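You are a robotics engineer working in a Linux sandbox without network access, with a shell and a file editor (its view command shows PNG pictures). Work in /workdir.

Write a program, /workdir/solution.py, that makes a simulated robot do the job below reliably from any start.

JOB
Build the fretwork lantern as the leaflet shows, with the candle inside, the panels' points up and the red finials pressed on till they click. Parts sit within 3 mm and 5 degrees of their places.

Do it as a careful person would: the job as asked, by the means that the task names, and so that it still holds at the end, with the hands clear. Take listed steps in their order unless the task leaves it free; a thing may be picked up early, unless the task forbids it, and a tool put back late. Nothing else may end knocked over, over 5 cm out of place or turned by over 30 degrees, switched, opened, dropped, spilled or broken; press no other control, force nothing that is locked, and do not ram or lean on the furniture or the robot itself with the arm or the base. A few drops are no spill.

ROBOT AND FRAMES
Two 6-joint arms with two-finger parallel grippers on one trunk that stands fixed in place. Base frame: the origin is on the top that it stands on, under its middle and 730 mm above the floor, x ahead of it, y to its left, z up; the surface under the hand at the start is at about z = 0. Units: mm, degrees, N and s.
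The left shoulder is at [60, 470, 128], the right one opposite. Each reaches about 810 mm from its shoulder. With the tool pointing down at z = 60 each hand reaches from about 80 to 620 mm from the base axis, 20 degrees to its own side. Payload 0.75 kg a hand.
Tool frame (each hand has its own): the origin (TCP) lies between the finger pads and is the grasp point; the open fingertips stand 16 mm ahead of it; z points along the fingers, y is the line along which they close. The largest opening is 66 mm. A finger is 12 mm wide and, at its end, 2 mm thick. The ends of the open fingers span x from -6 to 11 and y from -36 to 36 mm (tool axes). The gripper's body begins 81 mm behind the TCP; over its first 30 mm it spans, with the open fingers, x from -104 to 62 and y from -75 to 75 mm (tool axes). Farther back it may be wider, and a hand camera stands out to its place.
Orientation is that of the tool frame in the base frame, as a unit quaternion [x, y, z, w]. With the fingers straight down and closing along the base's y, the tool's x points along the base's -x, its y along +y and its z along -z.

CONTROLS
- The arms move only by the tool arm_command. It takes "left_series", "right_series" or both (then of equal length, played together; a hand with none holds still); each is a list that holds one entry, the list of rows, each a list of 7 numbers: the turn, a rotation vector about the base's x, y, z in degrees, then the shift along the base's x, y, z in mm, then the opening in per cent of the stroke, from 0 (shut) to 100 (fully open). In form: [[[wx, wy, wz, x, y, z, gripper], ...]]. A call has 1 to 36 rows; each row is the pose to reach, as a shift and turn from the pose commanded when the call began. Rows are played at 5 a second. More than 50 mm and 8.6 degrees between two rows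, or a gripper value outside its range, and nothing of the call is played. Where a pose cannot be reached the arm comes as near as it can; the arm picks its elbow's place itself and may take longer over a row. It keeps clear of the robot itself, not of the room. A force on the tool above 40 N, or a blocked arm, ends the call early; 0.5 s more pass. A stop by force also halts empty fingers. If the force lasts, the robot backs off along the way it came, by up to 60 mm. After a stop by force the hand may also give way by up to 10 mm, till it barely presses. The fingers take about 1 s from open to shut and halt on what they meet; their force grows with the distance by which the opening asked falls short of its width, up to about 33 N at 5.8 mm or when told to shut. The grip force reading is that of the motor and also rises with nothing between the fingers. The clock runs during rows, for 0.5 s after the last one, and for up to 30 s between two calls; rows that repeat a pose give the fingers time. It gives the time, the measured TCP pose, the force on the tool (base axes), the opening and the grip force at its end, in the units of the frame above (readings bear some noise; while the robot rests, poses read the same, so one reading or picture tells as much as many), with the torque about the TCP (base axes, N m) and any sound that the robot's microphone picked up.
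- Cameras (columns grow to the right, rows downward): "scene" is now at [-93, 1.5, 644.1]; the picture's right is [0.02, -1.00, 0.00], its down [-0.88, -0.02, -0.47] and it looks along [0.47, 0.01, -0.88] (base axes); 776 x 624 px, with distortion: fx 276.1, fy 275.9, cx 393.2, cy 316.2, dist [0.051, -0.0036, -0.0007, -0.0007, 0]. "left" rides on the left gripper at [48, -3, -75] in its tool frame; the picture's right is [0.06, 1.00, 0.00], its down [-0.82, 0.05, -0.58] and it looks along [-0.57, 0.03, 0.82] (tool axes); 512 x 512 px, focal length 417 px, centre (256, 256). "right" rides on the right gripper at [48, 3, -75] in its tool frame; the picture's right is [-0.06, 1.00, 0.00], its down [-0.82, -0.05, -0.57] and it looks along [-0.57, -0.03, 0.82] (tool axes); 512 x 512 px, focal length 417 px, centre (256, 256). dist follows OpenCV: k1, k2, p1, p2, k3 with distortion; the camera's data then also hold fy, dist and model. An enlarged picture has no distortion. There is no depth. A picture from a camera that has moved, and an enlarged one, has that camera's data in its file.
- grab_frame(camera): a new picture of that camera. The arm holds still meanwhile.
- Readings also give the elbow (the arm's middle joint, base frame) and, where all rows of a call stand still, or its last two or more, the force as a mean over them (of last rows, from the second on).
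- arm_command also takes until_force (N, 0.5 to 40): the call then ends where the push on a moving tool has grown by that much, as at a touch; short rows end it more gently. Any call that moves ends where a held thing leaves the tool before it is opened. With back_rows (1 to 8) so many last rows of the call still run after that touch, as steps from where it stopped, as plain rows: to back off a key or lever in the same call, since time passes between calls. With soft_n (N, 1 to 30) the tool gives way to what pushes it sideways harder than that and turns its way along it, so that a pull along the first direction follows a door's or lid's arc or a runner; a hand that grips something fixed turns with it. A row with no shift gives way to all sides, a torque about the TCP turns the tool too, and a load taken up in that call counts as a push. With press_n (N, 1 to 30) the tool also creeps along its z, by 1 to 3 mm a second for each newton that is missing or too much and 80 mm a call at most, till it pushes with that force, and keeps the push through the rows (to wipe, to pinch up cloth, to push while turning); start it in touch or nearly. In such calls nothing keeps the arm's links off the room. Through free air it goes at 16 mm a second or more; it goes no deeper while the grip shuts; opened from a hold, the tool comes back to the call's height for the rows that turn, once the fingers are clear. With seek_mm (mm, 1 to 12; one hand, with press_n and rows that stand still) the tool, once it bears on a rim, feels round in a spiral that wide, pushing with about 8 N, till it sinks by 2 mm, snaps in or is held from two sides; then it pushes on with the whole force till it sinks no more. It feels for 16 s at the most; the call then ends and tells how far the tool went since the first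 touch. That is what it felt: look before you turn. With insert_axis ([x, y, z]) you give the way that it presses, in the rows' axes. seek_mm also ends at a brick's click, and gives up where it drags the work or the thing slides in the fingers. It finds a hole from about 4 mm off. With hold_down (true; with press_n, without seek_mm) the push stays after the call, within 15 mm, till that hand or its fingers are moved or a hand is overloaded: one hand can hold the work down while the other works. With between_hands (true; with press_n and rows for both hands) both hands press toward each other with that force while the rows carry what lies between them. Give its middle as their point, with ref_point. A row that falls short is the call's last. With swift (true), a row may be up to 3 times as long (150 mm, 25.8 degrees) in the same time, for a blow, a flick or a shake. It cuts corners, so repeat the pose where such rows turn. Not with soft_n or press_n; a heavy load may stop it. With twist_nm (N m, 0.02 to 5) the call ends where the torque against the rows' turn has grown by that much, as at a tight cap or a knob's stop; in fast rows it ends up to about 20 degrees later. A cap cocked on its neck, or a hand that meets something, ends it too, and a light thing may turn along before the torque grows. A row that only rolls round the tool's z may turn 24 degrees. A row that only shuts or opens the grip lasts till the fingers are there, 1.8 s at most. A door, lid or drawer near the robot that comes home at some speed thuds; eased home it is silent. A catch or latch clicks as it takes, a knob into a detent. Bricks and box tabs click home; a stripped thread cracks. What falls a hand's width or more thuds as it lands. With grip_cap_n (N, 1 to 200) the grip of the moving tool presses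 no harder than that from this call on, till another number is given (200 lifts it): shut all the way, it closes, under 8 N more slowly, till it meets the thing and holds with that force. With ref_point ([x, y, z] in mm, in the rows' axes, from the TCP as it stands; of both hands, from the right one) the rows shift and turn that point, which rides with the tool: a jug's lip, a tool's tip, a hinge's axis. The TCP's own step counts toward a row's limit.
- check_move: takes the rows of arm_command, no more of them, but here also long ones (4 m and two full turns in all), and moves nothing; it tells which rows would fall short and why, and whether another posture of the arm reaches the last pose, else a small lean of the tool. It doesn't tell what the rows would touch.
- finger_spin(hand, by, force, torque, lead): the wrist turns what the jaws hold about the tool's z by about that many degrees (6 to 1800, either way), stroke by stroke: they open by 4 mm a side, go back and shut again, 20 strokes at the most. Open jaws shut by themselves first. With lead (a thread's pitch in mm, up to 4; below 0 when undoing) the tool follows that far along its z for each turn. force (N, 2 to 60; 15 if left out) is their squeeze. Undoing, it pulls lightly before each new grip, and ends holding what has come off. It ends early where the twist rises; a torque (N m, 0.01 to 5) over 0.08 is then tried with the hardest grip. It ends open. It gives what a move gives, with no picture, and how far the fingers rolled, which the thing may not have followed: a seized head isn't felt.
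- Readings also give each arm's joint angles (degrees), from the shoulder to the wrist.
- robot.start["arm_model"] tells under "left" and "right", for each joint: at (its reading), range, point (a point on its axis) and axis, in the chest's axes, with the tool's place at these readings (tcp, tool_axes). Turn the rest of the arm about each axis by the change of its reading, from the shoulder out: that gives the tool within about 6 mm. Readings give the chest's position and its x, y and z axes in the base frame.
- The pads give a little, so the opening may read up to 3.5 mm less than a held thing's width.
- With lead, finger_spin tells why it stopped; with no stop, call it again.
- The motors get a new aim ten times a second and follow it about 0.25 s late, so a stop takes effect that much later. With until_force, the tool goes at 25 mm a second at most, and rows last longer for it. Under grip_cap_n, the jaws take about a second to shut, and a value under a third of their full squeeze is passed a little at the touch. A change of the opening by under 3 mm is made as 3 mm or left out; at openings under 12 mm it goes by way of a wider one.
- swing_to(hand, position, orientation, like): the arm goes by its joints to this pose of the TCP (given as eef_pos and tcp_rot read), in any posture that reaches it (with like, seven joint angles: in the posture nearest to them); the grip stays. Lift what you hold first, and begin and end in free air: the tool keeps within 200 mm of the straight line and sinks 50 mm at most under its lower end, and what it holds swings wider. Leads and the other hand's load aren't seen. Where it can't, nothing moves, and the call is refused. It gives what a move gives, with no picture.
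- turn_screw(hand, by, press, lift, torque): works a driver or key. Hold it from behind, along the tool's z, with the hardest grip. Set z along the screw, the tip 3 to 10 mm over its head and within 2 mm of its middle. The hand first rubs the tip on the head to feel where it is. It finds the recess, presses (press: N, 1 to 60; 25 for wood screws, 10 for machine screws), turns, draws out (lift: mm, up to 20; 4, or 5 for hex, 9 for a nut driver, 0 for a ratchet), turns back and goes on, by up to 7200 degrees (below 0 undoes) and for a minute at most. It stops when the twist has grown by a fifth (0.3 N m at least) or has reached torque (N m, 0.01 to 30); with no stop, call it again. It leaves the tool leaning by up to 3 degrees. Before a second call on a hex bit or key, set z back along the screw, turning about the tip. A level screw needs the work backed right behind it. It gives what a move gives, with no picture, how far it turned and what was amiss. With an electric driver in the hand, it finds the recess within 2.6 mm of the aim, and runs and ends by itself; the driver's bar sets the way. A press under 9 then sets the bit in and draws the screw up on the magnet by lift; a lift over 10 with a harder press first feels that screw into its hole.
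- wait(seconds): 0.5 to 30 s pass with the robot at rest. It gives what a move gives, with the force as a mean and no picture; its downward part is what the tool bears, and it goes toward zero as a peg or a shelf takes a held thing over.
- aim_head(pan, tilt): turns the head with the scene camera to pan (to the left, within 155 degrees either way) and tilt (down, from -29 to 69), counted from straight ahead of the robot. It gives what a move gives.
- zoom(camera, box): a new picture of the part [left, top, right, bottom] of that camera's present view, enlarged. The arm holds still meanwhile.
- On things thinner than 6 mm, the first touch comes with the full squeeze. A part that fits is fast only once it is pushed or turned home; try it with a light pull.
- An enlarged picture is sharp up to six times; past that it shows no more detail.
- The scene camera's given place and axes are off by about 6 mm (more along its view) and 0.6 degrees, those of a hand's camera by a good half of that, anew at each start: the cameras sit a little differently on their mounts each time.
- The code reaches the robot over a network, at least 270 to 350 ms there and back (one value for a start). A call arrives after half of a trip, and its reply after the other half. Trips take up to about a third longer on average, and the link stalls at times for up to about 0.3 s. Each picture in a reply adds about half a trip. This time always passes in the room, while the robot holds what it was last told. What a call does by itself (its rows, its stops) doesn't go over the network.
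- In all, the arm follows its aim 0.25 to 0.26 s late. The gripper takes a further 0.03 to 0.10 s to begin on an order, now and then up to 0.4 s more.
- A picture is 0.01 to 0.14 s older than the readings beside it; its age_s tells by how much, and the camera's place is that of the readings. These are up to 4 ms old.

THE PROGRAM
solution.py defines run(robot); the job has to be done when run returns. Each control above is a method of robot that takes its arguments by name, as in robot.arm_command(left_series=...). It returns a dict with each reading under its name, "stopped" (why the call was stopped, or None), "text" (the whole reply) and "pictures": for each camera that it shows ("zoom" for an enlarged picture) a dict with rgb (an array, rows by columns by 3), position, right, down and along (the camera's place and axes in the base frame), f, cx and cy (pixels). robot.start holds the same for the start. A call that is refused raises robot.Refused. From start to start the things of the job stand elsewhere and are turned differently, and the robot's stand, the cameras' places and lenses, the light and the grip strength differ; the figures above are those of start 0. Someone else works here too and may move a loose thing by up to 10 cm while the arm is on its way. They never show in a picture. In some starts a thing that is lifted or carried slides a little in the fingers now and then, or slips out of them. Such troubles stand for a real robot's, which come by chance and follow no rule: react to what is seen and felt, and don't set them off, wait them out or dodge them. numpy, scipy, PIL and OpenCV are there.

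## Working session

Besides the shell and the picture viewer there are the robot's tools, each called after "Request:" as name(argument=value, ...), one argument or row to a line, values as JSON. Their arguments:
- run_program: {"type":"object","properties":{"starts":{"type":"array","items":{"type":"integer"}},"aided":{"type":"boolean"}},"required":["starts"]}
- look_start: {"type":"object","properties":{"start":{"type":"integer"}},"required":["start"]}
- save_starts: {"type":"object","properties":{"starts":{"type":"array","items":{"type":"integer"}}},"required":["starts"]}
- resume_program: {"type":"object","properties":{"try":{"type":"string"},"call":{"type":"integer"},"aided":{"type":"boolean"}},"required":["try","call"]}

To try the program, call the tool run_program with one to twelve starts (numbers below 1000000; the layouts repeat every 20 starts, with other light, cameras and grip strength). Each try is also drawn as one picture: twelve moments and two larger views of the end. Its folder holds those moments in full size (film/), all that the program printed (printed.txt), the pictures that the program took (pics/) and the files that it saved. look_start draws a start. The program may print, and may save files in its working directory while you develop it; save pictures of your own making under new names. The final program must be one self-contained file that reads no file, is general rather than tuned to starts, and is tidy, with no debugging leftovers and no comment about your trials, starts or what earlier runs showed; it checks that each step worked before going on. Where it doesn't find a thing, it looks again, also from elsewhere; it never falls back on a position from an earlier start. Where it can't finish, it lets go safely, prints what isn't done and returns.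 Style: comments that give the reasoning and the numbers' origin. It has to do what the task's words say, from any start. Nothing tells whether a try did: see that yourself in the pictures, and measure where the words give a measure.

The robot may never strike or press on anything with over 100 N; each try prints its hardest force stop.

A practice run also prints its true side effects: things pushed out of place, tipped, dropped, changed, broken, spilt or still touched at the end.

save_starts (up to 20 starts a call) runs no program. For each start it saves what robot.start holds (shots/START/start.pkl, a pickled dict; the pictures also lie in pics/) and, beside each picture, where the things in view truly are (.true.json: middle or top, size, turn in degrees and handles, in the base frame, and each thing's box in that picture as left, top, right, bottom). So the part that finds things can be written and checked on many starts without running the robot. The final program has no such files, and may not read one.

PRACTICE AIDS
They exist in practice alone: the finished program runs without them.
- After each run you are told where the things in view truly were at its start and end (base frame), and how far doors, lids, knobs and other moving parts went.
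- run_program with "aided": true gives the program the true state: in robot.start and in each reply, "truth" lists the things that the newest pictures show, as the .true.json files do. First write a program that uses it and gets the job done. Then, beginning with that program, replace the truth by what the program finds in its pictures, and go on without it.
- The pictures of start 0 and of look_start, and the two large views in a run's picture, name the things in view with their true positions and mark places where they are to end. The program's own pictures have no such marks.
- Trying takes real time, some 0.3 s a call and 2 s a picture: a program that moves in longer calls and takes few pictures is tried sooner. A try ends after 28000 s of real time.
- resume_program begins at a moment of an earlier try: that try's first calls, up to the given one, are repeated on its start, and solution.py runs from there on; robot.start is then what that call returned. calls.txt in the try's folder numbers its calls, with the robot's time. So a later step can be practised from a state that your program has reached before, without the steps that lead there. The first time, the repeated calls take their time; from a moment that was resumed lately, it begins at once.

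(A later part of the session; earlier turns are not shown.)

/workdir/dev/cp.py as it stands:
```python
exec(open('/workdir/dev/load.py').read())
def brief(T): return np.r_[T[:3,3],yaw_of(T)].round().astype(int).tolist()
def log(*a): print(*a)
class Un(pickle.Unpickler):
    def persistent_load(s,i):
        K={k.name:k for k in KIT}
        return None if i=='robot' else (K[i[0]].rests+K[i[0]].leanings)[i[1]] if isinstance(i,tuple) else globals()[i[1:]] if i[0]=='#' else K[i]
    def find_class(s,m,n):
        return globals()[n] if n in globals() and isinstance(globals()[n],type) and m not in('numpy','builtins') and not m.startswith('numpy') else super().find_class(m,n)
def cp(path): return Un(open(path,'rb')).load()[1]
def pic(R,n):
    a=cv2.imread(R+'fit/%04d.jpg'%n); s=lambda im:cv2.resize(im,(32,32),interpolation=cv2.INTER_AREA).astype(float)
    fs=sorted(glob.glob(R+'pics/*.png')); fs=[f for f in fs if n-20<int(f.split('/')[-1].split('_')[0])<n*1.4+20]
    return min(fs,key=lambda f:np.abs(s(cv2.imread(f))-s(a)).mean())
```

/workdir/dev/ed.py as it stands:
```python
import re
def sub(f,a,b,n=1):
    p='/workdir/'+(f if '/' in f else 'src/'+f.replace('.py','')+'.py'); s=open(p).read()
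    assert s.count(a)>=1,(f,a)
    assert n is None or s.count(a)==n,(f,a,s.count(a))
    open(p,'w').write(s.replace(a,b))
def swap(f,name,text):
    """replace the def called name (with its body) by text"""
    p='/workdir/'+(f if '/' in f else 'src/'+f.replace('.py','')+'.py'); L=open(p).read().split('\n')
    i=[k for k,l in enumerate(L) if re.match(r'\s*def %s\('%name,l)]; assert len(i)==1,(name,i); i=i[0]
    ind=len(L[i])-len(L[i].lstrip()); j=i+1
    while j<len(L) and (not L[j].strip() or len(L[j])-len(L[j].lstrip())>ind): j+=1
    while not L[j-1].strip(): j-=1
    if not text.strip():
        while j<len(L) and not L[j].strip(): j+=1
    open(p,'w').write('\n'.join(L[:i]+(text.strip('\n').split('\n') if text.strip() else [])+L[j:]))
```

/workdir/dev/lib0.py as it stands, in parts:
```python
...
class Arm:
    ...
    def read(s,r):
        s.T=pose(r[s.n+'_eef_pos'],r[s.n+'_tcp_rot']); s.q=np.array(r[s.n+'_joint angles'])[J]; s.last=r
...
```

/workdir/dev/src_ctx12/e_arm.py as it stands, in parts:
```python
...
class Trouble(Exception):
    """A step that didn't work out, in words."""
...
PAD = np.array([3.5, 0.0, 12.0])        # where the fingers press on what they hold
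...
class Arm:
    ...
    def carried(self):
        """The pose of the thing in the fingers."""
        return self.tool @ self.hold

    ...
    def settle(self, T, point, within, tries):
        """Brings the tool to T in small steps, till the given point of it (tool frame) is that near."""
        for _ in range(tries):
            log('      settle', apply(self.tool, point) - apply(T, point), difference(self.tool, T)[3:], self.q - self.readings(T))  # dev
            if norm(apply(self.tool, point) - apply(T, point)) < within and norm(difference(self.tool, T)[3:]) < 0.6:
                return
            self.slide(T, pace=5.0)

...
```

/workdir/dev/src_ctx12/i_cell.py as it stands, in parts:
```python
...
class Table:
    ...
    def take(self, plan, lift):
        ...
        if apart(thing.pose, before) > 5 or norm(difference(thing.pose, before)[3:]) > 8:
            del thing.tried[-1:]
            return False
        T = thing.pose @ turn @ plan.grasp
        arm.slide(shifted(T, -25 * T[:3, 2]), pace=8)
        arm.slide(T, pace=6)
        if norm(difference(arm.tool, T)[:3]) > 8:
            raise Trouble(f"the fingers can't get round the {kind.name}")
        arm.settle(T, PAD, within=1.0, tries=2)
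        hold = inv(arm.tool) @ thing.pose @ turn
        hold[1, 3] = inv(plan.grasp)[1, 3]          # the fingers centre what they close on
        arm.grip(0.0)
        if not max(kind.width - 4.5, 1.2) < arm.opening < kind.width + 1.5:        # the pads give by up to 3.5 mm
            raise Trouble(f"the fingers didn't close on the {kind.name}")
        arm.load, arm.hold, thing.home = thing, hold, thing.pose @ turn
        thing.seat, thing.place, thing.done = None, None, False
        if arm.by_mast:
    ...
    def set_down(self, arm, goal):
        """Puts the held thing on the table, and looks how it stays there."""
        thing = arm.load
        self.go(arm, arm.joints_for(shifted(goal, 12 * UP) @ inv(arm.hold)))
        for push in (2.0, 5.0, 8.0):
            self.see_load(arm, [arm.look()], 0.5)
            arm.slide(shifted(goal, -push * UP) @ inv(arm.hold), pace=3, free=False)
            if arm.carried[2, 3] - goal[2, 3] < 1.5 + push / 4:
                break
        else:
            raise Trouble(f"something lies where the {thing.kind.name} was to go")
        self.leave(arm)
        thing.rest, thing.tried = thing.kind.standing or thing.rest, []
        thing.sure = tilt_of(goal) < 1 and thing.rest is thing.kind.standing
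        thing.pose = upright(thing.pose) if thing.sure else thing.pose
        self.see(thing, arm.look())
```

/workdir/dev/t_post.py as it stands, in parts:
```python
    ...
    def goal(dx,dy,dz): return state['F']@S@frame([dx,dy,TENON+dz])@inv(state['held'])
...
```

```bash
cd /workdir && cat src/e_arm.py
```

```text
# ----------------------------------------------------------------------------
# An arm. Its joints read up to five degrees off and stick within a dead band, so every move
# is worked out in joint angles, corrected for both, and only then turned into rows.
# ----------------------------------------------------------------------------
class Trouble(Exception):
    """A step that didn't work out, in words."""


class Deadlock(Trouble):
    """A trouble that further tries would only make worse."""


def wedge(*levels):
    """A body through the cross-sections (z, x from, x to, y from, y to)."""
    return Solid([(x, y, z) for z, x0, x1, y0, y1 in levels for x in (x0, x1) for y in (y0, y1)])


# The hand in its tool frame, measured in pictures from the other hand's camera. A finger's y counts from its face.
FINGER = [wedge((16.3, -2, 9.3, -0.3, 2.6), (-37, -23, 19.5, 2.5, 27)),
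          wedge((-37, -23, 19.5, 2.5, 27), (-52, -29, 29, 3.5, 29), (-80, -20, 20, 4.5, 29))]
HAND_BODY = [box((-20, 20), (-76, 76), (-99, -74)),         # the rail
             box((-39, 20), (-28, 28), (-116, -84)),        # its motor
             wedge((-72, 52, 53, -9, 9), (-85, 20, 62, -9, 9), (-95, 20, 50, -9, 9)),       # the camera
             box((-120, -36), (-24, 24), (-144, -92)),      # a bracket on the other side
             box((-39, 30), (-36, 36), (-228, -116))]       # the wrist
PAD = np.array([3.5, 0.0, 12.0])        # where the fingers press on what they hold
TIP = np.array([3.5, 0.0, 16.3])        # the middle of the shut fingers' end


def fingers(tool, opening):
    return [(piece, tool @ np.diag([1.0, side, 1, 1]) @ frame([0, opening / 2, 0]))
            for side in (1, -1) for piece in FINGER]


class Arm:
    # Link lengths and the upper arm's crank (mm, degrees), fitted to the readings.
    UPPER, CRANK, FORE, HAND = 305.85, 11.21, 300.0, 199.7
    # Joint ranges with a margin. The waist is refused beyond -55 and 76 degrees ("would meet the
    # robot's body"), and the wrist is kept bent, away from the posture where two of its axes line up.
    LOW = np.array([-50.0, -95.0, 24.0, -150.0, 12.0, -170.0])
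    HIGH = np.array([75.0, 68.0, 165.0, 150.0, 123.0, 170.0])
    STIFFNESS = np.array([1.0, 3.3, 2.3, 0.3, 0.65, 0.2])       # N m a degree, from the readings under load
    STROKE = 66.0

    def __init__(self, robot, name):
        self.robot, self.name = robot, name
        self.side = 1 if name == "right" else -1
        self.shoulder = np.array([60.0, -470.0 * self.side, 128.1])
        self.errors = np.zeros(15)      # of the joints' zeros, the camera's mount and the base's place
        self._read(robot.start)
        self.lens = View(robot.start["pictures"][name])
        self.mount = inv(self.forward(self.q)) @ self.lens.pose
        self.aim = self.q.copy()        # the joint angles last commanded
        self.aim_known = False
        self.asked = self.STROKE        # the opening last commanded
        self.snapped = False            # whether a snap has been heard
        self.load, self.hold = None, None       # the thing in the fingers, and its pose in the tool frame
        # A joint comes to rest at its aim, plus its droop, less its dead band in the way that it went.
        # Both are learnt on the move, from these typical values on.
        self.droop = np.array([0.0, 0.7, 0.6, 0.0, 0.0, 0.0])
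        self.band = np.array([0.33, 0.62, 0.5, 0.16, 0.13, 0.33])
        self.doubt = np.array([np.diag([b, 0.25 * b]) ** 2 for b in self.band])

    # -- kinematics --
    def links(self, q):
        """The elbow, the wrist and the tool's pose for true joint angles."""
        R = rot_z(self.side * q[0])
        elbow = self.shoulder + R @ rot_y(q[1] + self.CRANK)[:, 2] * self.UPPER
        R = R @ rot_y(q[1] + q[2])
        wrist = elbow + R[:, 2] * self.FORE
        R = R @ rot_z(self.side * q[3]) @ rot_y(q[4]) @ rot_z(self.side * q[5])
        return elbow, wrist, frame(wrist + R[:, 2] * self.HAND, R)

    def forward(self, q):
        return self.links(q)[2]

    def backward(self, T):
        """The true joint angles for a tool pose, or for many; not numbers where the arm is too short."""
        x, y, z = np.moveaxis(T[..., :3, 3] - self.HAND * T[..., :3, 2] - self.shoulder, -1, 0)
        bearing, slope, far = np.arctan2(y, x), np.arctan2(np.hypot(x, y), z), np.sqrt(x * x + y * y + z * z)
        with np.errstate(invalid="ignore"):
            upper = slope - np.arccos((self.UPPER ** 2 + far ** 2 - self.FORE ** 2) / (2 * self.UPPER * far))
            fore = slope + np.arccos((self.FORE ** 2 + far ** 2 - self.UPPER ** 2) / (2 * self.FORE * far))
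        x, y, z = np.moveaxis(T[..., :3, :3], (-2, -1), (0, 1))         # the tool's axes, turned into the forearm's
        x, y = np.cos(bearing) * x + np.sin(bearing) * y, np.cos(bearing) * y - np.sin(bearing) * x
        x, z = np.cos(fore) * x - np.sin(fore) * z, np.sin(fore) * x + np.cos(fore) * z
        q = [self.side * bearing, upper, fore - upper, self.side * np.arctan2(y[2], x[2]),
             np.arccos(np.clip(z[2], -1, 1)), self.side * np.arctan2(z[1], -z[0])]
        return np.degrees(np.stack(q, axis=-1)) + (0, -self.CRANK, self.CRANK, 0, 0, 0)

    def tool_at(self, q):
        """The tool's true pose at these readings."""
        return shifted(self.forward(q + self.errors[:6]), self.errors[12:])

    def camera_at(self, q, errors=None):
        errors = self.errors if errors is None else errors
        return shifted(self.forward(q + errors[:6]), errors[12:]) @ nudged(self.mount, errors[6:12])

    def readings(self, T):
        """The readings at which the tool truly is at T."""
        return self.backward(shifted(T, -self.errors[12:])) - self.errors[:6]

    def allows(self, q, margin):
        return ((q > self.LOW + margin) & (q < self.HIGH - margin)).all(axis=-1)

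    def joints_for(self, T, margin=0.0):
        q = self.readings(T)
        return q if self.allows(q, margin) else None

    @property
    def tool(self):
        return self.tool_at(self.q)

    @property
    def carried(self):
        """The pose of the thing in the fingers."""
        return self.tool @ self.hold

    @property
    def pressure(self):
        """How hard the tool bears down on something, in N."""
        return self.reply[self.name + "_wrist_force"][2]

    @property
    def by_mast(self):
        """Whether the tool is where the robot keeps it from rising, for the sake of its own body, as check_move tells.
        The way back along the fingers stays open."""
        return norm(self.tool[:2, 3]) < 110 and self.tool[2, 3] < 80

    def solids(self, q=None):
        """The hand and the forearm, as they are or at other readings."""
        q = self.q if q is None else q
        (elbow, wrist, _), tool = self.links(q + self.errors[:6]), self.tool_at(q)
        forearm = Solid([end + corner for end in (elbow, wrist) for corner in itertools.product((-40, 40), repeat=3)])
        return [(forearm, frame())] + [(piece, tool) for piece in HAND_BODY] + fingers(tool, self.opening)

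    def load_solids(self):
        return self.load.kind.shape.placed(self.carried) if self.load else []

    def view_at(self, q):
        """What the camera has in its picture at these readings."""
        self.lens.pose = self.camera_at(q)
        return self.lens

    def viewpoints(self, points, near, far):
        """Random postures from which the camera has one of the points in its picture, above the fingers."""
        poses = []
        for point in RANDOM.choice(points, 1200):
            R = pointing(RANDOM.uniform(-180, 180), RANDOM.uniform(-25, 45), RANDOM.uniform(-25, 25))
            sight = unit([RANDOM.uniform(-0.15, 0.15), -0.3, 1.0]) * RANDOM.uniform(near, far)
            poses.append(frame(point - R @ apply(self.mount, sight), R))
        q = self.readings(np.array(poses))
        return q[self.allows(q, 3.0)]

    # -- readings --
    def _read(self, reply):
        """The joints' readings are rounded to 0.1 degrees, which is a millimetre at the tool,
        so the three large joints are taken from the tool's position."""
        self.reply = reply
        q = np.delete(np.array(reply[self.name + "_joint angles"], float), 2)
        here = self.forward(q)[:3, 3]
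        J = np.array([self.forward(q + 0.1 * step)[:3, 3] - here for step in np.eye(6)[:3]]).T / 0.1
        q[:3] += np.linalg.solve(J.T @ J + np.eye(3), J.T @ (reply[self.name + "_eef_pos"] - here))
        self.q = q
        self.opening = reply[self.name + "_opening"]

    def look(self, point=None):
        """A picture from the hand's camera; given a point far off, an enlarged one of the 140 mm round it."""
        if point is None:
            view = View(self.robot.grab_frame(camera=self.name)["pictures"][self.name])
        else:
            whole = self.view_at(self.q)
            times = whole.size[0] / whole.f * norm(point - whole.eye) / 280
            view = enlarged(self.robot, self.name, whole, point, max(times, 1.2))
        view.q = self.q = self.backward(view.pose @ inv(self.mount))
        view.pose = self.camera_at(view.q)
        view.tool = self.tool_at(view.q)
        view.screens = fingers(view.tool, self.opening)
        return view

    # -- moves --
    def play(self, aims):
        """Commands these joint angles, one row each."""
        for first in range(0, len(aims), 36):
            part, start = np.array(aims[first:first + 36]), self.forward(self.aim)
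            share = min(100 * self.asked / self.STROKE, 100.0)
            rows = [np.r_[np.roll(difference(self.forward(a), start), 3), share].tolist() for a in part]
            try:
                self._read(self.robot.arm_command(**{self.name + "_series": [rows]}))
            except self.robot.Refused as refusal:
                self.lose_aim()
                raise Trouble(f"the {self.name} arm refused a move: {refusal}") from None
            self.aim = part[-1].copy()
            self.snapped |= "heard:" in self.reply["text"] and "snap" in self.reply["text"]
            if self.reply["stopped"] or "out of reach" in self.reply["text"]:
                self.lose_aim()
                raise Trouble(f"the {self.name} arm was stopped: {self.reply['stopped'] or 'out of reach'}")

    def lose_aim(self):
        """After a stop, the command lies somewhere near the arm."""
        self.aim, self.aim_known = self.q - self.droop, False

    def fix_aim(self):
        """Rows count from a command that can't be read; swing_to, in free air, sets it to a known pose."""
        if not self.aim_known:
            aim = np.clip(self.q - self.droop, self.LOW, self.HIGH)
            T = self.forward(aim)
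            try:
                self._read(self.robot.swing_to(hand=self.name, position=T[:3, 3].tolist(),
                                               orientation=Rotation.from_matrix(T[:3, :3]).as_quat().tolist(),
                                               like=np.insert(aim, 2, 0).tolist()))
                self.aim, self.aim_known = aim, not self.reply["stopped"]
            except self.robot.Refused:
                pass

    def follow(self, path, free=True):
        """Takes the joints through the readings in path, each aim a dead band ahead of its joint.
        After some rows of rest the aims drop back to the middle of the bands, where the joints don't creep.
        A free move touches nothing, so its end tells of droop and bands."""
        before, path = self.q, np.array(path)
        busy = np.abs(path - before).max(axis=0) > 0.1 * self.band
        way, aims = np.zeros(6), []
        for q, step in zip(path, np.diff(np.vstack([before, path]), axis=0)):
            way = np.where(busy & (np.abs(step) > 1e-4), np.sign(step), way)
            aims.append(q - self.droop + way * self.band)
        self.play(aims + aims[-1:] * 3 + [path[-1] - self.droop])
        if free:
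            travel = min(np.abs(path[-1] - before).max() / 20, 1.0)
            for j in np.flatnonzero(way):       # a Kalman step for each joint that was sent somewhere
                P = self.doubt[j] + np.diag([0.03 + 0.6 * travel, 0.01 + 0.06 * travel]) ** 2 * self.band[j] ** 2
                H = np.array([1.0, -way[j]])
                gain = P @ H / (H @ P @ H + 0.03 ** 2 + (0.12 * self.band[j]) ** 2)
                change = gain * (self.q[j] - path[-1, j])
                self.droop[j] += change[0]
                self.band[j] = np.clip(self.band[j] + change[1], 0.06, 1.2)
                self.doubt[j] = P - np.outer(gain, H @ P)

    def between(self, a, b, pace):
        """Joint angles from a to b, easing in and out, with at most pace mm a row."""
        poses = [self.forward(a + (b - a) * t) for t in np.linspace(0, 1, 9)]
        steps = np.array([difference(B, A) for A, B in zip(poses, poses[1:])])
        need = 8 * max(np.linalg.norm(steps[:, :3], axis=1).max() / pace,
                       np.linalg.norm(steps[:, 3:], axis=1).max() / 6.5)
        speed = np.r_[0.4, np.ones(max(int(np.ceil(need - 1)), 0)), 0.45, 0.15]
        return a + (b - a) * (np.cumsum(speed) / speed.sum())[:, None]

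    def slide(self, T, pace, free=True):
        """Moves the tool along the straight line to T, at pace mm a row."""
        start = self.tool
        d = difference(T, start)
        n = int(max(1, np.ceil(norm(d[:3]) / pace), np.ceil(norm(d[3:]) / 5)))
        path = self.readings(np.array([nudged(start, d * k / n) for k in range(1, n + 1)]))
        if not self.allows(path, -1.5).all():
            raise Trouble(f"the {self.name} arm can't reach that far")
        self.follow(path, free)

    def settle(self, T, point, within, tries):
        """Brings the tool to T in small steps, till the given point of it (tool frame) is that near."""
        for _ in range(tries):
            log('      settle', apply(self.tool, point) - apply(T, point), difference(self.tool, T)[3:], self.q - self.readings(T))  # dev
            if norm(apply(self.tool, point) - apply(T, point)) < within and norm(difference(self.tool, T)[3:]) < 0.6:
                return
            self.slide(T, pace=5.0)

    def bear(self, q, point, force):
        """Presses straight down with a point of the tool that touches something at the readings q.
        Each joint is aimed beyond by what it gives under that force; a plain aim below would make the tool skid."""
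        heights = [apply(self.forward(q + 0.01 * step), point)[2] for step in np.vstack([np.zeros(6), np.eye(6)])]
        levers = np.degrees((np.array(heights[1:]) - heights[0]) / 0.01) / 1000       # m
        self.follow(np.linspace(self.aim + self.droop, q - force * levers / self.STIFFNESS, 5)[1:], free=False)

    def draw_back(self, far):
        """Draws the tool back along its fingers, or as nearly so as the joints allow."""
        T = self.tool
        for way in (-T[:3, 2], unit(UP - T[:3, 2]), UP):
            if self.joints_for(shifted(T, far * way)) is not None:
                return self.slide(shifted(T, far * way), pace=8, free=False)

    def relax(self):
        """Takes the command back to where the arm is, so that it no longer presses."""
        self.play([self.q - self.droop] * 2)

    def grip(self, opening):
        self.asked = opening
        self.relax()
```

```bash
cd /workdir && sed -n 250,332p src/j_job.py; cat src/d_fit.py
```

```text
            arm.load.pose = arm.carried
            others += arm.load.solids()
        fit = fit_pose(views[-1:], lantern, self.foot.pose, [1.5, 1.5, 0.03, 0.02, 0.02, 1.0], others, tries=500)
        if fit.support > 0.6 and fit.count > 40:
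            self.put(self.foot, upright(shifted(fit.pose, -fit.pose[2, 3] * UP)))
        sigma = [0.7, 0.7, 0.5, 0.1, 0.1, 0.15]
        fits = [fit_pose([view], lantern, self.foot.pose, sigma, others, tries=400) for view in views]
        found = [(view, fit) for view, fit in zip(views, fits) if fit.support > 0.55 and fit.count > 20]
        if not found:
            raise Trouble("the lantern isn't where it was")
        if self.lookout: log('      reg', *['%.2f/%d %s' % (f.support, f.count, difference(f.pose, self.foot.pose)[:3]) for f in fits])  # dev
        for view, fit in found:
            view.correct(self.foot.pose @ inv(fit.pose))
        return views

    def mouth(self, views, kind, place):
        """A part's pose as it first touches its place, allowing for how the parts that guide it stand just now."""
        T, guides = shifted(place, kind.entry * UP), self.guides(kind, place)
        if guides:
            points = np.array([[*(g.place if g.kind is POST else T)[:2, 3], T[2, 3]] for g in guides])
            moved = []
            for guide, point in zip(guides, points):
                fit = self.fit(views, guide, [guide.pose], [0.4, 0.4, 0.1, 0.4, 0.4, 0.1 if guide.kind.round else 0.8])
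                seat = inv(self.foot.pose) @ fit.pose if fit.support > 0.7 else guide.seat
                moved.append(apply(seat @ inv(guide.place), point) - point)
            levers = points - T[:3, 3]
            turn = np.cross(levers, moved)[:, 2].sum() / ((levers ** 2).sum() + 1.0)
            T = nudged(T, np.r_[np.mean(moved, axis=0)[:2], 0, 0, 0, np.degrees(turn)])
            log('      guides', np.array(moved)[:, :2].ravel())  # dev
        return self.foot.pose @ T

    def take_aim(self, arm, place, turn):
        """Looks at the held part and at its place. Returns its pose as it first touches that, how far each of its
        tips is from there, and where the arm's readings put it, less where it is seen."""
        thing, kind = arm.load, arm.load.kind
        views = self.watch(arm, kind, place)
        self.see_load(arm, views, 0.5)
        mouth = self.mouth(views, kind, place) @ turn
        tips = apply(thing.pose, kind.tips)
        return mouth, tips - apply(mouth, kind.tips), (apply(arm.carried, kind.tips) - tips).mean(axis=0)

    def enter(self, arm, place, turn):
        """Gets the held part's tips into their holes. The arm lands within about half a millimetre of its aim, which
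        is all the play there is, so it touches down lightly, looks, and tries again with the miss taken out.
        Returns where the arm's readings put the part, less where it is seen."""
        kind = arm.load.kind
        thing = arm.load  # dev
        middle, bias, planned = kind.tips.mean(axis=0), np.zeros(3), arm.hold
        for attempt in range(10):
            if attempt == (0 if kind is PANEL else 3):
                self.post_lookout(arm, kind, place)
            mouth, miss, offset = self.take_aim(arm, place, turn)
            log('   aim', attempt, 'miss', miss.mean(axis=0), 'turn', difference(thing.pose, mouth)[3:], 'reg', offset)  # dev
            if norm(difference(arm.hold, planned)[3:]) > 8:
                raise Trouble(f"the {kind.name} has swung round in the fingers")
            T = shifted(mouth, offset + bias) @ inv(arm.hold)
            if attempt == 0 and kind is PANEL:          # there are only 2 mm between its ends and the pins
                arm.settle(shifted(T, (PIN + 6) * UP), apply(arm.hold, middle), within=1.0, tries=2)
            arm.slide(shifted(T, 5 * UP), pace=4)
            arm.settle(shifted(T, 5 * UP), apply(arm.hold, middle), within=0.7, tries=2)
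            for push in (4.5, 7.5, 10.5):       # the joints may also stick short of their aim, with nothing touched
                arm.slide(shifted(T, -push * UP), pace=1.5, free=False)
                if arm.tool[2, 3] - T[2, 3] < -2.8 or arm.pressure > 1.5:
                    break
            mouth, miss, offset = self.take_aim(arm, place, turn)
            log('   try', attempt + 1, 'miss', miss.mean(axis=0), round(miss[:, 2].max(), 1), 'turn', difference(thing.pose, mouth)[3:], 'F', arm.reply[arm.name + '_wrist_force'], 'reg', offset)  # dev
            if miss[:, 2].max() < -2.0 and norm(miss.mean(axis=0)[:2]) < 2.5:
                return offset
            bias -= 0.4 * np.clip(miss.mean(axis=0), -1.5, 1.5) * (1, 1, 0)
            arm.slide(shifted(arm.tool, (5 - min(miss[:, 2].min(), 0)) * UP), pace=3, free=False)
        raise Trouble(f"the {kind.name} won't go into its place")

    def lower(self, arm, place, goal):
        """Lowers the part to the goal in stages, each checked, and leans on it with 5 to 10 N if it sticks.
        The soft arm presses with about 0.7 N for each millimetre by which its aim lies beyond."""
        thing, kind = arm.load, arm.load.kind
        for stage in np.r_[np.arange(arm.carried[2, 3] - goal[2, 3] - 14, 10, -28), 0]:
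            near = stage + (4.0 if stage else 2.0 + kind.proud)
            for push in (0.0 if stage else 3.0, 8.0, 14.0):
                arm.slide(shifted(goal, (stage - push) * UP) @ inv(arm.hold), pace=3, free=False)
                log('   lower', round(stage), push, difference(arm.carried, goal), arm.reply[arm.name + '_wrist_force'])  # dev
                if arm.carried[2, 3] - goal[2, 3] < near:
                    break

# ----------------------------------------------------------------------------
# Pictures, and fitting a shape's edges to them.
# ----------------------------------------------------------------------------
class View:
    """A picture without distortion, and the pose of its camera (x right, y down, z along)."""

    def __init__(self, picture):
        self.rgb = picture["rgb"]
        self.smooth = cv2.GaussianBlur(self.rgb.astype(np.float32), (0, 0), 0.7)
        axes = np.c_[picture["right"], picture["down"], picture["along"]]
        self.pose = frame(picture["position"], Rotation.from_matrix(axes).as_matrix())
        self.f = picture["f"]
        # The given centre counts from the picture's corner, array indices from the first pixel's middle.
        self.centre = np.array([picture["cx"], picture["cy"]]) - 0.5
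        self.size = np.array(self.rgb.shape[1::-1])
        self.tool = frame()     # the pose of the hand that the camera rides on
        self.screens = []       # the parts of the robot that are in the picture

    def correct(self, C):
        """Moves the camera, and the robot with it."""
        self.pose, self.tool = C @ self.pose, C @ self.tool
        self.screens = [(solid, C @ T) for solid, T in self.screens]

    @property
    def eye(self):
        return self.pose[:3, 3]

    def project(self, points):
        c = apply(inv(self.pose), points)
        return self.centre + self.f * c[..., :2] / np.maximum(c[..., 2:], 1e-3)

    def ray(self, pixel):
        xy = (np.asarray(pixel, float) - self.centre) / self.f
        return np.concatenate([xy, np.ones_like(xy[..., :1])], axis=-1) @ self.pose[:3, :3].T

    def on_level(self, pixel, z):
        d = self.ray(pixel)
        return self.eye + d * (z - self.eye[2]) / np.minimum(d[..., 2:], -1e-3)

    def shows(self, points, border=3):
        uv = self.project(points)
        return ((uv > border) & (uv < self.size - 1 - border)).all(axis=-1)

    def colours(self, uv):
        uv = np.asarray(uv, np.float32)
        grid = uv.reshape(uv.shape[0], -1, 2)
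        out = cv2.remap(self.smooth, grid[..., 0], grid[..., 1], cv2.INTER_LINEAR, borderMode=cv2.BORDER_REPLICATE)
        return out.reshape(*uv.shape[:-1], 3)


def enlarged(robot, camera, view, point, times):
    """A new picture of what a camera with this view has round a point, enlarged so many times."""
    half = view.size / times / 2
    middle = np.clip(view.project(point), half, view.size - half)
    return View(robot.zoom(camera=camera, box=np.r_[middle - half, middle + half].tolist())["pictures"]["zoom"])


def warmth(rgb):
    """Every part of the kit is redder than it is blue; the table, the leaflet and the robot are not."""
    return (rgb[..., 0] - rgb[..., 2]) / (rgb[..., 0] + rgb[..., 2] + 12.0)


class Matches:
    """For each visible edge sample of a shape: the likeliest picture edges along its normal."""
    PEAKS = 4

    def __init__(self, view, shape, T, others, spread):
        rows = shape.seen_from(apply(inv(T), view.eye))
        points = apply(T, rows[:, :3])
        along = view.project(points + 0.01 * rows[:, 3:6] @ T[:3, :3].T) - view.project(points)
        depth = (points - view.eye) @ view.pose[:3, 2]
        keep = view.shows(points) & (depth > 10)
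        keep &= np.linalg.norm(along, axis=1) * depth / (0.01 * view.f) > 0.08     # not seen end-on
        keep[keep] = ~(hidden(view.eye, points[keep], shape.placed(T), -0.12)
                       | hidden(view.eye, points[keep], others, 0.4)
                       | hidden(view.eye, points[keep], view.screens, 0.0))
        self.rows, self.points, depth = rows[keep], points[keep], depth[keep]
        self.count = len(self.rows)
        if not self.count:
            return
        along = unit(along[keep])
        self.normal = np.c_[-along[:, 1], along[:, 0]]      # to the edge's right, away from the material
        self.uv = view.project(self.points)
        self.scale = view.f / depth                         # pixels per mm
        slant = ((self.uv - view.centre) / view.f * self.normal).sum(axis=1)
        pull = np.c_[self.normal, -slant] @ view.pose[:3, :3].T * self.scale[:, None]
        self.jacobian = np.c_[pull, np.radians(np.cross(self.points - T[:3, 3], pull))]
        self.doubt = np.sqrt(((self.jacobian @ spread) ** 2).sum(axis=1))
        self._find_peaks(view, along, int(np.clip(2.5 * np.percentile(self.doubt, 90) + 4, 5, 90)))

    def _find_peaks(self, view, along, reach):
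        steps = np.arange(-reach - 2, reach + 3, dtype=float)
        line = self.uv[:, None] + steps[None, :, None] * self.normal[:, None]
        profile = sum(view.colours(line + k * along[:, None]) for k in (-1.5, 0, 1.5)) / 3
        change = (profile[:, 2:] - profile[:, :-2]) / 2
        steep = np.linalg.norm(change, axis=2)
        before, here, after = steep[:, :-2], steep[:, 1:-1], steep[:, 2:]
        inner, outer = profile[:, :-4], profile[:, 4:]
        # Contrast is taken relative to the brightness; 4 % a pixel is about what wood grain gives.
        contrast = here / (np.linalg.norm(profile[:, 2:-2], axis=2) + 40)
        strength = contrast ** 2 / (contrast ** 2 + 0.035 ** 2)
        strength *= (here > before) & (here >= after)
        strength *= np.maximum(warmth(inner), warmth(outer)) > 0.07
        strength *= (self.rows[:, 6, None] != Shape.RIM) | (outer.sum(axis=2) < inner.sum(axis=2))
        inside = ((line[:, 2:-2] > 1) & (line[:, 2:-2] < view.size - 2)).all(axis=2)
        strength *= inside
        offset = steps[2:-2] + 0.5 * (before - after) / np.minimum(before - 2 * here + after, -1e-6) * (strength > 0)
        near = np.exp(-0.5 * (offset / (2 * self.doubt[:, None] + 3)) ** 2)
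        best = np.argsort(-strength * near, axis=1)[:, :self.PEAKS]
        self.offset = np.take_along_axis(offset, best, axis=1)
        self.strength = np.take_along_axis(strength, best, axis=1)


class Fit:
    """A fitted pose, its covariance, and the share of the visible edges that were found in the picture."""

    def __init__(self, pose, covariance, support, count):
        self.pose, self.covariance, self.support, self.count = pose, covariance, support, count

    @property
    def sigma(self):
        return np.sqrt(np.diag(self.covariance))

    @property
    def merit(self):
        """For choosing among fits: edges found count for it, and edges missed count double against it."""
        return self.count * (3 * self.support - 2)


def fit_pose(views, shape, guess, sigma, others=(), tries=1500):
    """The pose near guess at which the shape's edges lie on the pictures' edges.

    sigma says how far off the guess may be: six standard deviations (shift, turn) or a covariance.
    Many poses drawn from that spread are scored first, since a part's edges run close beside
    one another and a plain descent would settle on the wrong one.
    """
    prior = np.diag(np.square(sigma, dtype=float)) if np.ndim(sigma) == 1 else np.array(sigma)
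    stiffness, root = np.linalg.inv(prior), np.linalg.cholesky(prior)
    rng = np.random.default_rng(0)
    T, result = guess, Fit(guess, prior, 0.0, 0)
    for share, draws in ((1.0, tries), (0.35, tries // 3), (0.08, 0), (0.02, 0)):
        found = [m for m in (Matches(v, shape, T, others, share * root) for v in views) if m.count]
        if sum(m.count for m in found) < 6:
            return Fit(guess, prior, 0.0, 0)
        J, offset, strength, doubt, scale, rows = (
            np.concatenate([getattr(m, k) for m in found])
            for k in ("jacobian", "offset", "strength", "doubt", "scale", "rows"))
        weight = rows[:, 7]
        sharp = np.hypot(0.55, 0.1 * scale)         # pixels: blur, and 0.1 mm for the model
        moved = difference(T, guess)

        def agreement(d, width):
            miss = offset - (d @ J.T)[..., None]
            return strength * np.exp(-0.5 * (miss / width[:, None]) ** 2)

        def score(d, width):
            far = np.einsum("...i,ij,...j", d + moved, stiffness, d + moved)
            return agreement(d, width).max(axis=-1) @ weight - 0.004 * weight.sum() * far

        def descend(d, widths):
            for width in widths:
                agree = agreement(d, width)
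                total = agree.sum(axis=1)
                target = (agree * offset).sum(axis=1) / (total + 1e-9)
                # Neighbouring samples share their errors, so about three count as one.
                w = weight * total / (total + 0.3) / width ** 2 / 3
                H = J.T @ (J * w[:, None]) + stiffness
                d = np.linalg.solve(H, J.T @ (w * target) - stiffness @ moved)
            return d, H

        starts = np.zeros((1, 6))
        if draws:
            drawn = (rng.standard_normal((draws, 6)) @ (share * root).T).astype(np.float32)
            marks = np.concatenate([score(part, np.hypot(sharp, 0.25 * doubt))
                                    for part in np.array_split(drawn, 1 + draws // 200)])
            starts = np.vstack([starts, drawn[np.argsort(-marks)[:10]]])
        widths = [np.hypot(sharp, k * doubt) for k in (0.25, 0.25, 0.15, 0.1, 0.05, 0, 0, 0)]
        d, H = max((descend(d, widths) for d in starts), key=lambda r: score(r[0], sharp))
        T = nudged(T, d)
        hits = (np.abs(offset - (J @ d)[:, None]) < 2 * sharp[:, None]) & (strength > 0.25)
        result = Fit(T, np.linalg.inv(H), float(hits.any(axis=1) @ weight / weight.sum()), len(weight))
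    return result
```

```bash
cd /workdir && cat /tmp/ag.py; cat /tmp/ag1.py
```

```text
exec(open('/workdir/dev/cp.py').read())
import re,json
np.set_printoptions(precision=2,suppress=True,linewidth=200)
def log(*a): pass
def rd(f):
    p=json.load(open(f[:-3]+'json')); p['rgb']=cv2.imread(f)[...,::-1].copy(); return p
def picmap(R):
    """call number -> file, by order"""
    calls=[l.split() for l in open(R+'calls.txt') if l[0].isdigit()]
    ns=[int(c[0]) for c in calls if c[3] in('grab_frame','zoom')]
    fs=sorted(glob.glob(R+'pics/*.png'))
    return ns,fs
class Rb:
    Refused=Exception
    def __init__(s,q): s.q=q
    def grab_frame(s,camera): return {'pictures':{camera:s.q.pop(0)}}
    def zoom(s,camera,box): return {'pictures':{'zoom':s.q.pop(0)}}
def cases(R,kinds):
    L=open(R+'log.txt').read().split('\n'); cpn=None; out=[]
    for i,l in enumerate(L):
        w=l.split()
        if len(w)>3 and w[2]=='checkpoint': cpn=w[3]; clean=True; plan=None
        if 'TROUBLE' in l or 'RELAY' in l: clean=False
        if ' direct ' in l: plan=l
        if '   hold ' in l: hold=l
        if '  aim 0 ' in l and clean and plan.split()[2] in kinds: out.append((cpn,plan,hold,int(w[0]),l)); clean=False
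    return out
def setup(R,case):
    cpn,plan,hold,n,l=case; j=cp(R+'cp_%s.pkl'%cpn); w=plan.split(); kind={k.name:k for k in KIT}[w[2]]
    arm=j.arms[w[4]=='right']; lean=int(w[7]); src,goal=[np.array(eval(x)) for x in re.findall(r'\[.*?\]',plan)]
    thing=min(j.loose(kind),key=lambda t:norm(t.pose[:3,3]-src[:3])); place=j.unfilled(kind)[0]
    hp,hh=rd(pic(R,n-1)),rd(pic(R,n)); q=arm.backward(View(hp).pose@inv(arm.mount))
    G=frame(goal[:3],from_rotvec(goal[3:]))
    grasp=min((g for g,_ in grasps(kind.holds) if abs(180-tilt_of(g)-lean)<1),key=lambda g:norm(difference(shifted(G,(j.rise(kind)-kind.proud)*UP)@g,arm.tool_at(q))))
    d=np.array([float(x) for x in hold.split('[')[1].split(']')[0].split()])
    arm.load,arm.hold,arm.opening=thing,nudged(inv(grasp),d),float(hold.split()[-1]); arm.q=q
    j.robot=arm.robot=Rb([hp,hh]); j.lookout=None
    other=j.arms[w[4]!='right']; other.q=other.joints_for(frame([250,-430*other.side,260],pointing(0)))
    return j,arm,place,inv(shifted(j.foot.pose@place,kind.proud*UP))@G
exec(open('/tmp/ag.py').read())
R='/workdir/runs/055_start55/'
for c in cases(R,('finial','cowl','roof')):
    j,arm,place,turn=setup(R,c); H=arm.hold
    mouth,miss,off=j.take_aim(arm,place,frame(R=rot_z(yaw_of(turn))))
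    print(c[-1][:110]); print('     ',miss.mean(axis=0),off,difference(arm.hold,H))
```

```bash
cd /workdir && cat > /tmp/e1.py <<'EOF'
exec(open('/workdir/dev/ed.py').read())
sub('i_cell','''            if arm.carried[2, 3] - goal[2, 3] < 1.5 + push / 4:
                break
        else:
            raise Trouble(f"something lies where the {thing.kind.name} was to go")
''','''            short = arm.carried[2, 3] - goal[2, 3]
            if short < 2 or arm.pressure > 6:
                break
        if short > 8:           # far from the foot, an arm's heights are off by up to 5 mm
            raise Trouble(f"something lies where the {thing.kind.name} was to go")
''')
sub('i_cell','arm.settle(T, PAD, within=1.0, tries=2)','arm.settle(T, PAD, within=1.0, tries=4)')
EOF
python3 /tmp/e1.py && dev/lg 055 122 0 2000 | grep -n -A3 -B3 "something lies" | head -60; python3 /tmp/ag1.py
```

```text
4-53 163 seen 1.0 [-0.26 0.96 0.35 -0.09 0.21 -0. ]
5-58 172 SLID 0.98 [-0.91 1.27 2.88 -0.38 1.03 0.03]
6-58 172 hold [1.31 -0.27 -2.74 0.87 -0.03 0.07] 20.6
7:66 194 TROUBLE something lies where the finial was to go
8-75 196 lantern 1.0 249 [0.06 -0.08 0.11 -0. -0.03 -0.02]
9:83 220 TROUBLE something lies where the finial was to go
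10-92 223 lantern 1.0 249 [0.09 -0.08 0.11 -0. -0.03 -0.02]
11:99 242 TROUBLE something lies where the finial was to go
12-108 245 lantern 1.0 249 [0.09 -0.07 0.11 -0. -0.03 -0.02]
13:115 264 TROUBLE something lies where the finial was to go
14-124 266 lantern 1.0 249 [0.09 -0.08 0.1 -0. -0.03 -0.02]
15:131 286 TROUBLE something lies where the finial was to go
16-140 288 lantern 1.0 249 [0.09 -0.08 0.11 -0. -0.03 -0.02]
17:147 307 TROUBLE something lies where the finial was to go
18-156 310 lantern 1.0 249 [0.06 -0.07 0.11 -0. -0.03 -0.02]
19:163 329 TROUBLE something lies where the finial was to go
20-172 332 lantern 1.0 249 [0.09 -0.08 0.11 -0. -0.03 -0.02]
21:179 351 TROUBLE something lies where the finial was to go
22-188 353 lantern 1.0 249 [0.09 -0.08 0.11 -0. -0.03 -0.02]
23-201 394 END cpu 64.64776506
471 1056    aim 0 miss [ 1.39 -0.95  0.83] turn [0.05 1.05 0.36] reg [-0.  0.  0.]
      [ 1.4  -0.95  0.83] [-0.  0.  0.] [-1.38  0.06 -0.26 -0.62  0.92 -0.06]
497 1115    aim 0 miss [0.08 0.51 4.24] turn [-0.21 -0.42 -0.03] reg [0.83 0.28 0.  ]
      [0.08 0.51 4.24] [0.83 0.28 0.  ] [ 0.24 -0.1  -0.53 -0.05 -1.35  0.  ]
525 1182    aim 0 miss [ 1.51 -2.52  4.89] turn [-1.01  0.3   0.1 ] reg [-0.91 -0.98 -0.59]
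      [ 1.51 -2.52  4.89] [-0.91 -0.98 -0.59] [ 0.13 -0.01  0.27 -0.01  0.08  0.01]
556 1252    aim 0 miss [ 3.76 -5.55  7.6 ] turn [-17.88  -6.24   0.36] reg [-0.81 -0.32  0.38]
      [ 3.14 -3.32  5.33] [-0.81 -0.32  0.38] [ -2.21   0.15  -3.01  -0.25 -12.29  -0.11]
629 1398    aim 0 miss [ 0.63 -1.09  4.89] turn [-2.53 -3.67 -0.06] reg [ 0.02 -0.5   0.03]
      [ 0.58 -1.08  4.97] [ 0.02 -0.5   0.03] [-0.38 -0.03 -1.85  0.09 -3.99  0.02]
668 1478    aim 0 miss [ 1.4  -1.75  4.25] turn [-0.19  0.45 -0.47] reg [-0.83  0.13 -0.79]
      [ 1.39 -1.75  4.26] [-0.83  0.13 -0.79] [ 0.05 -0.02 -0.2  -0.08 -0.43  0.03]
```

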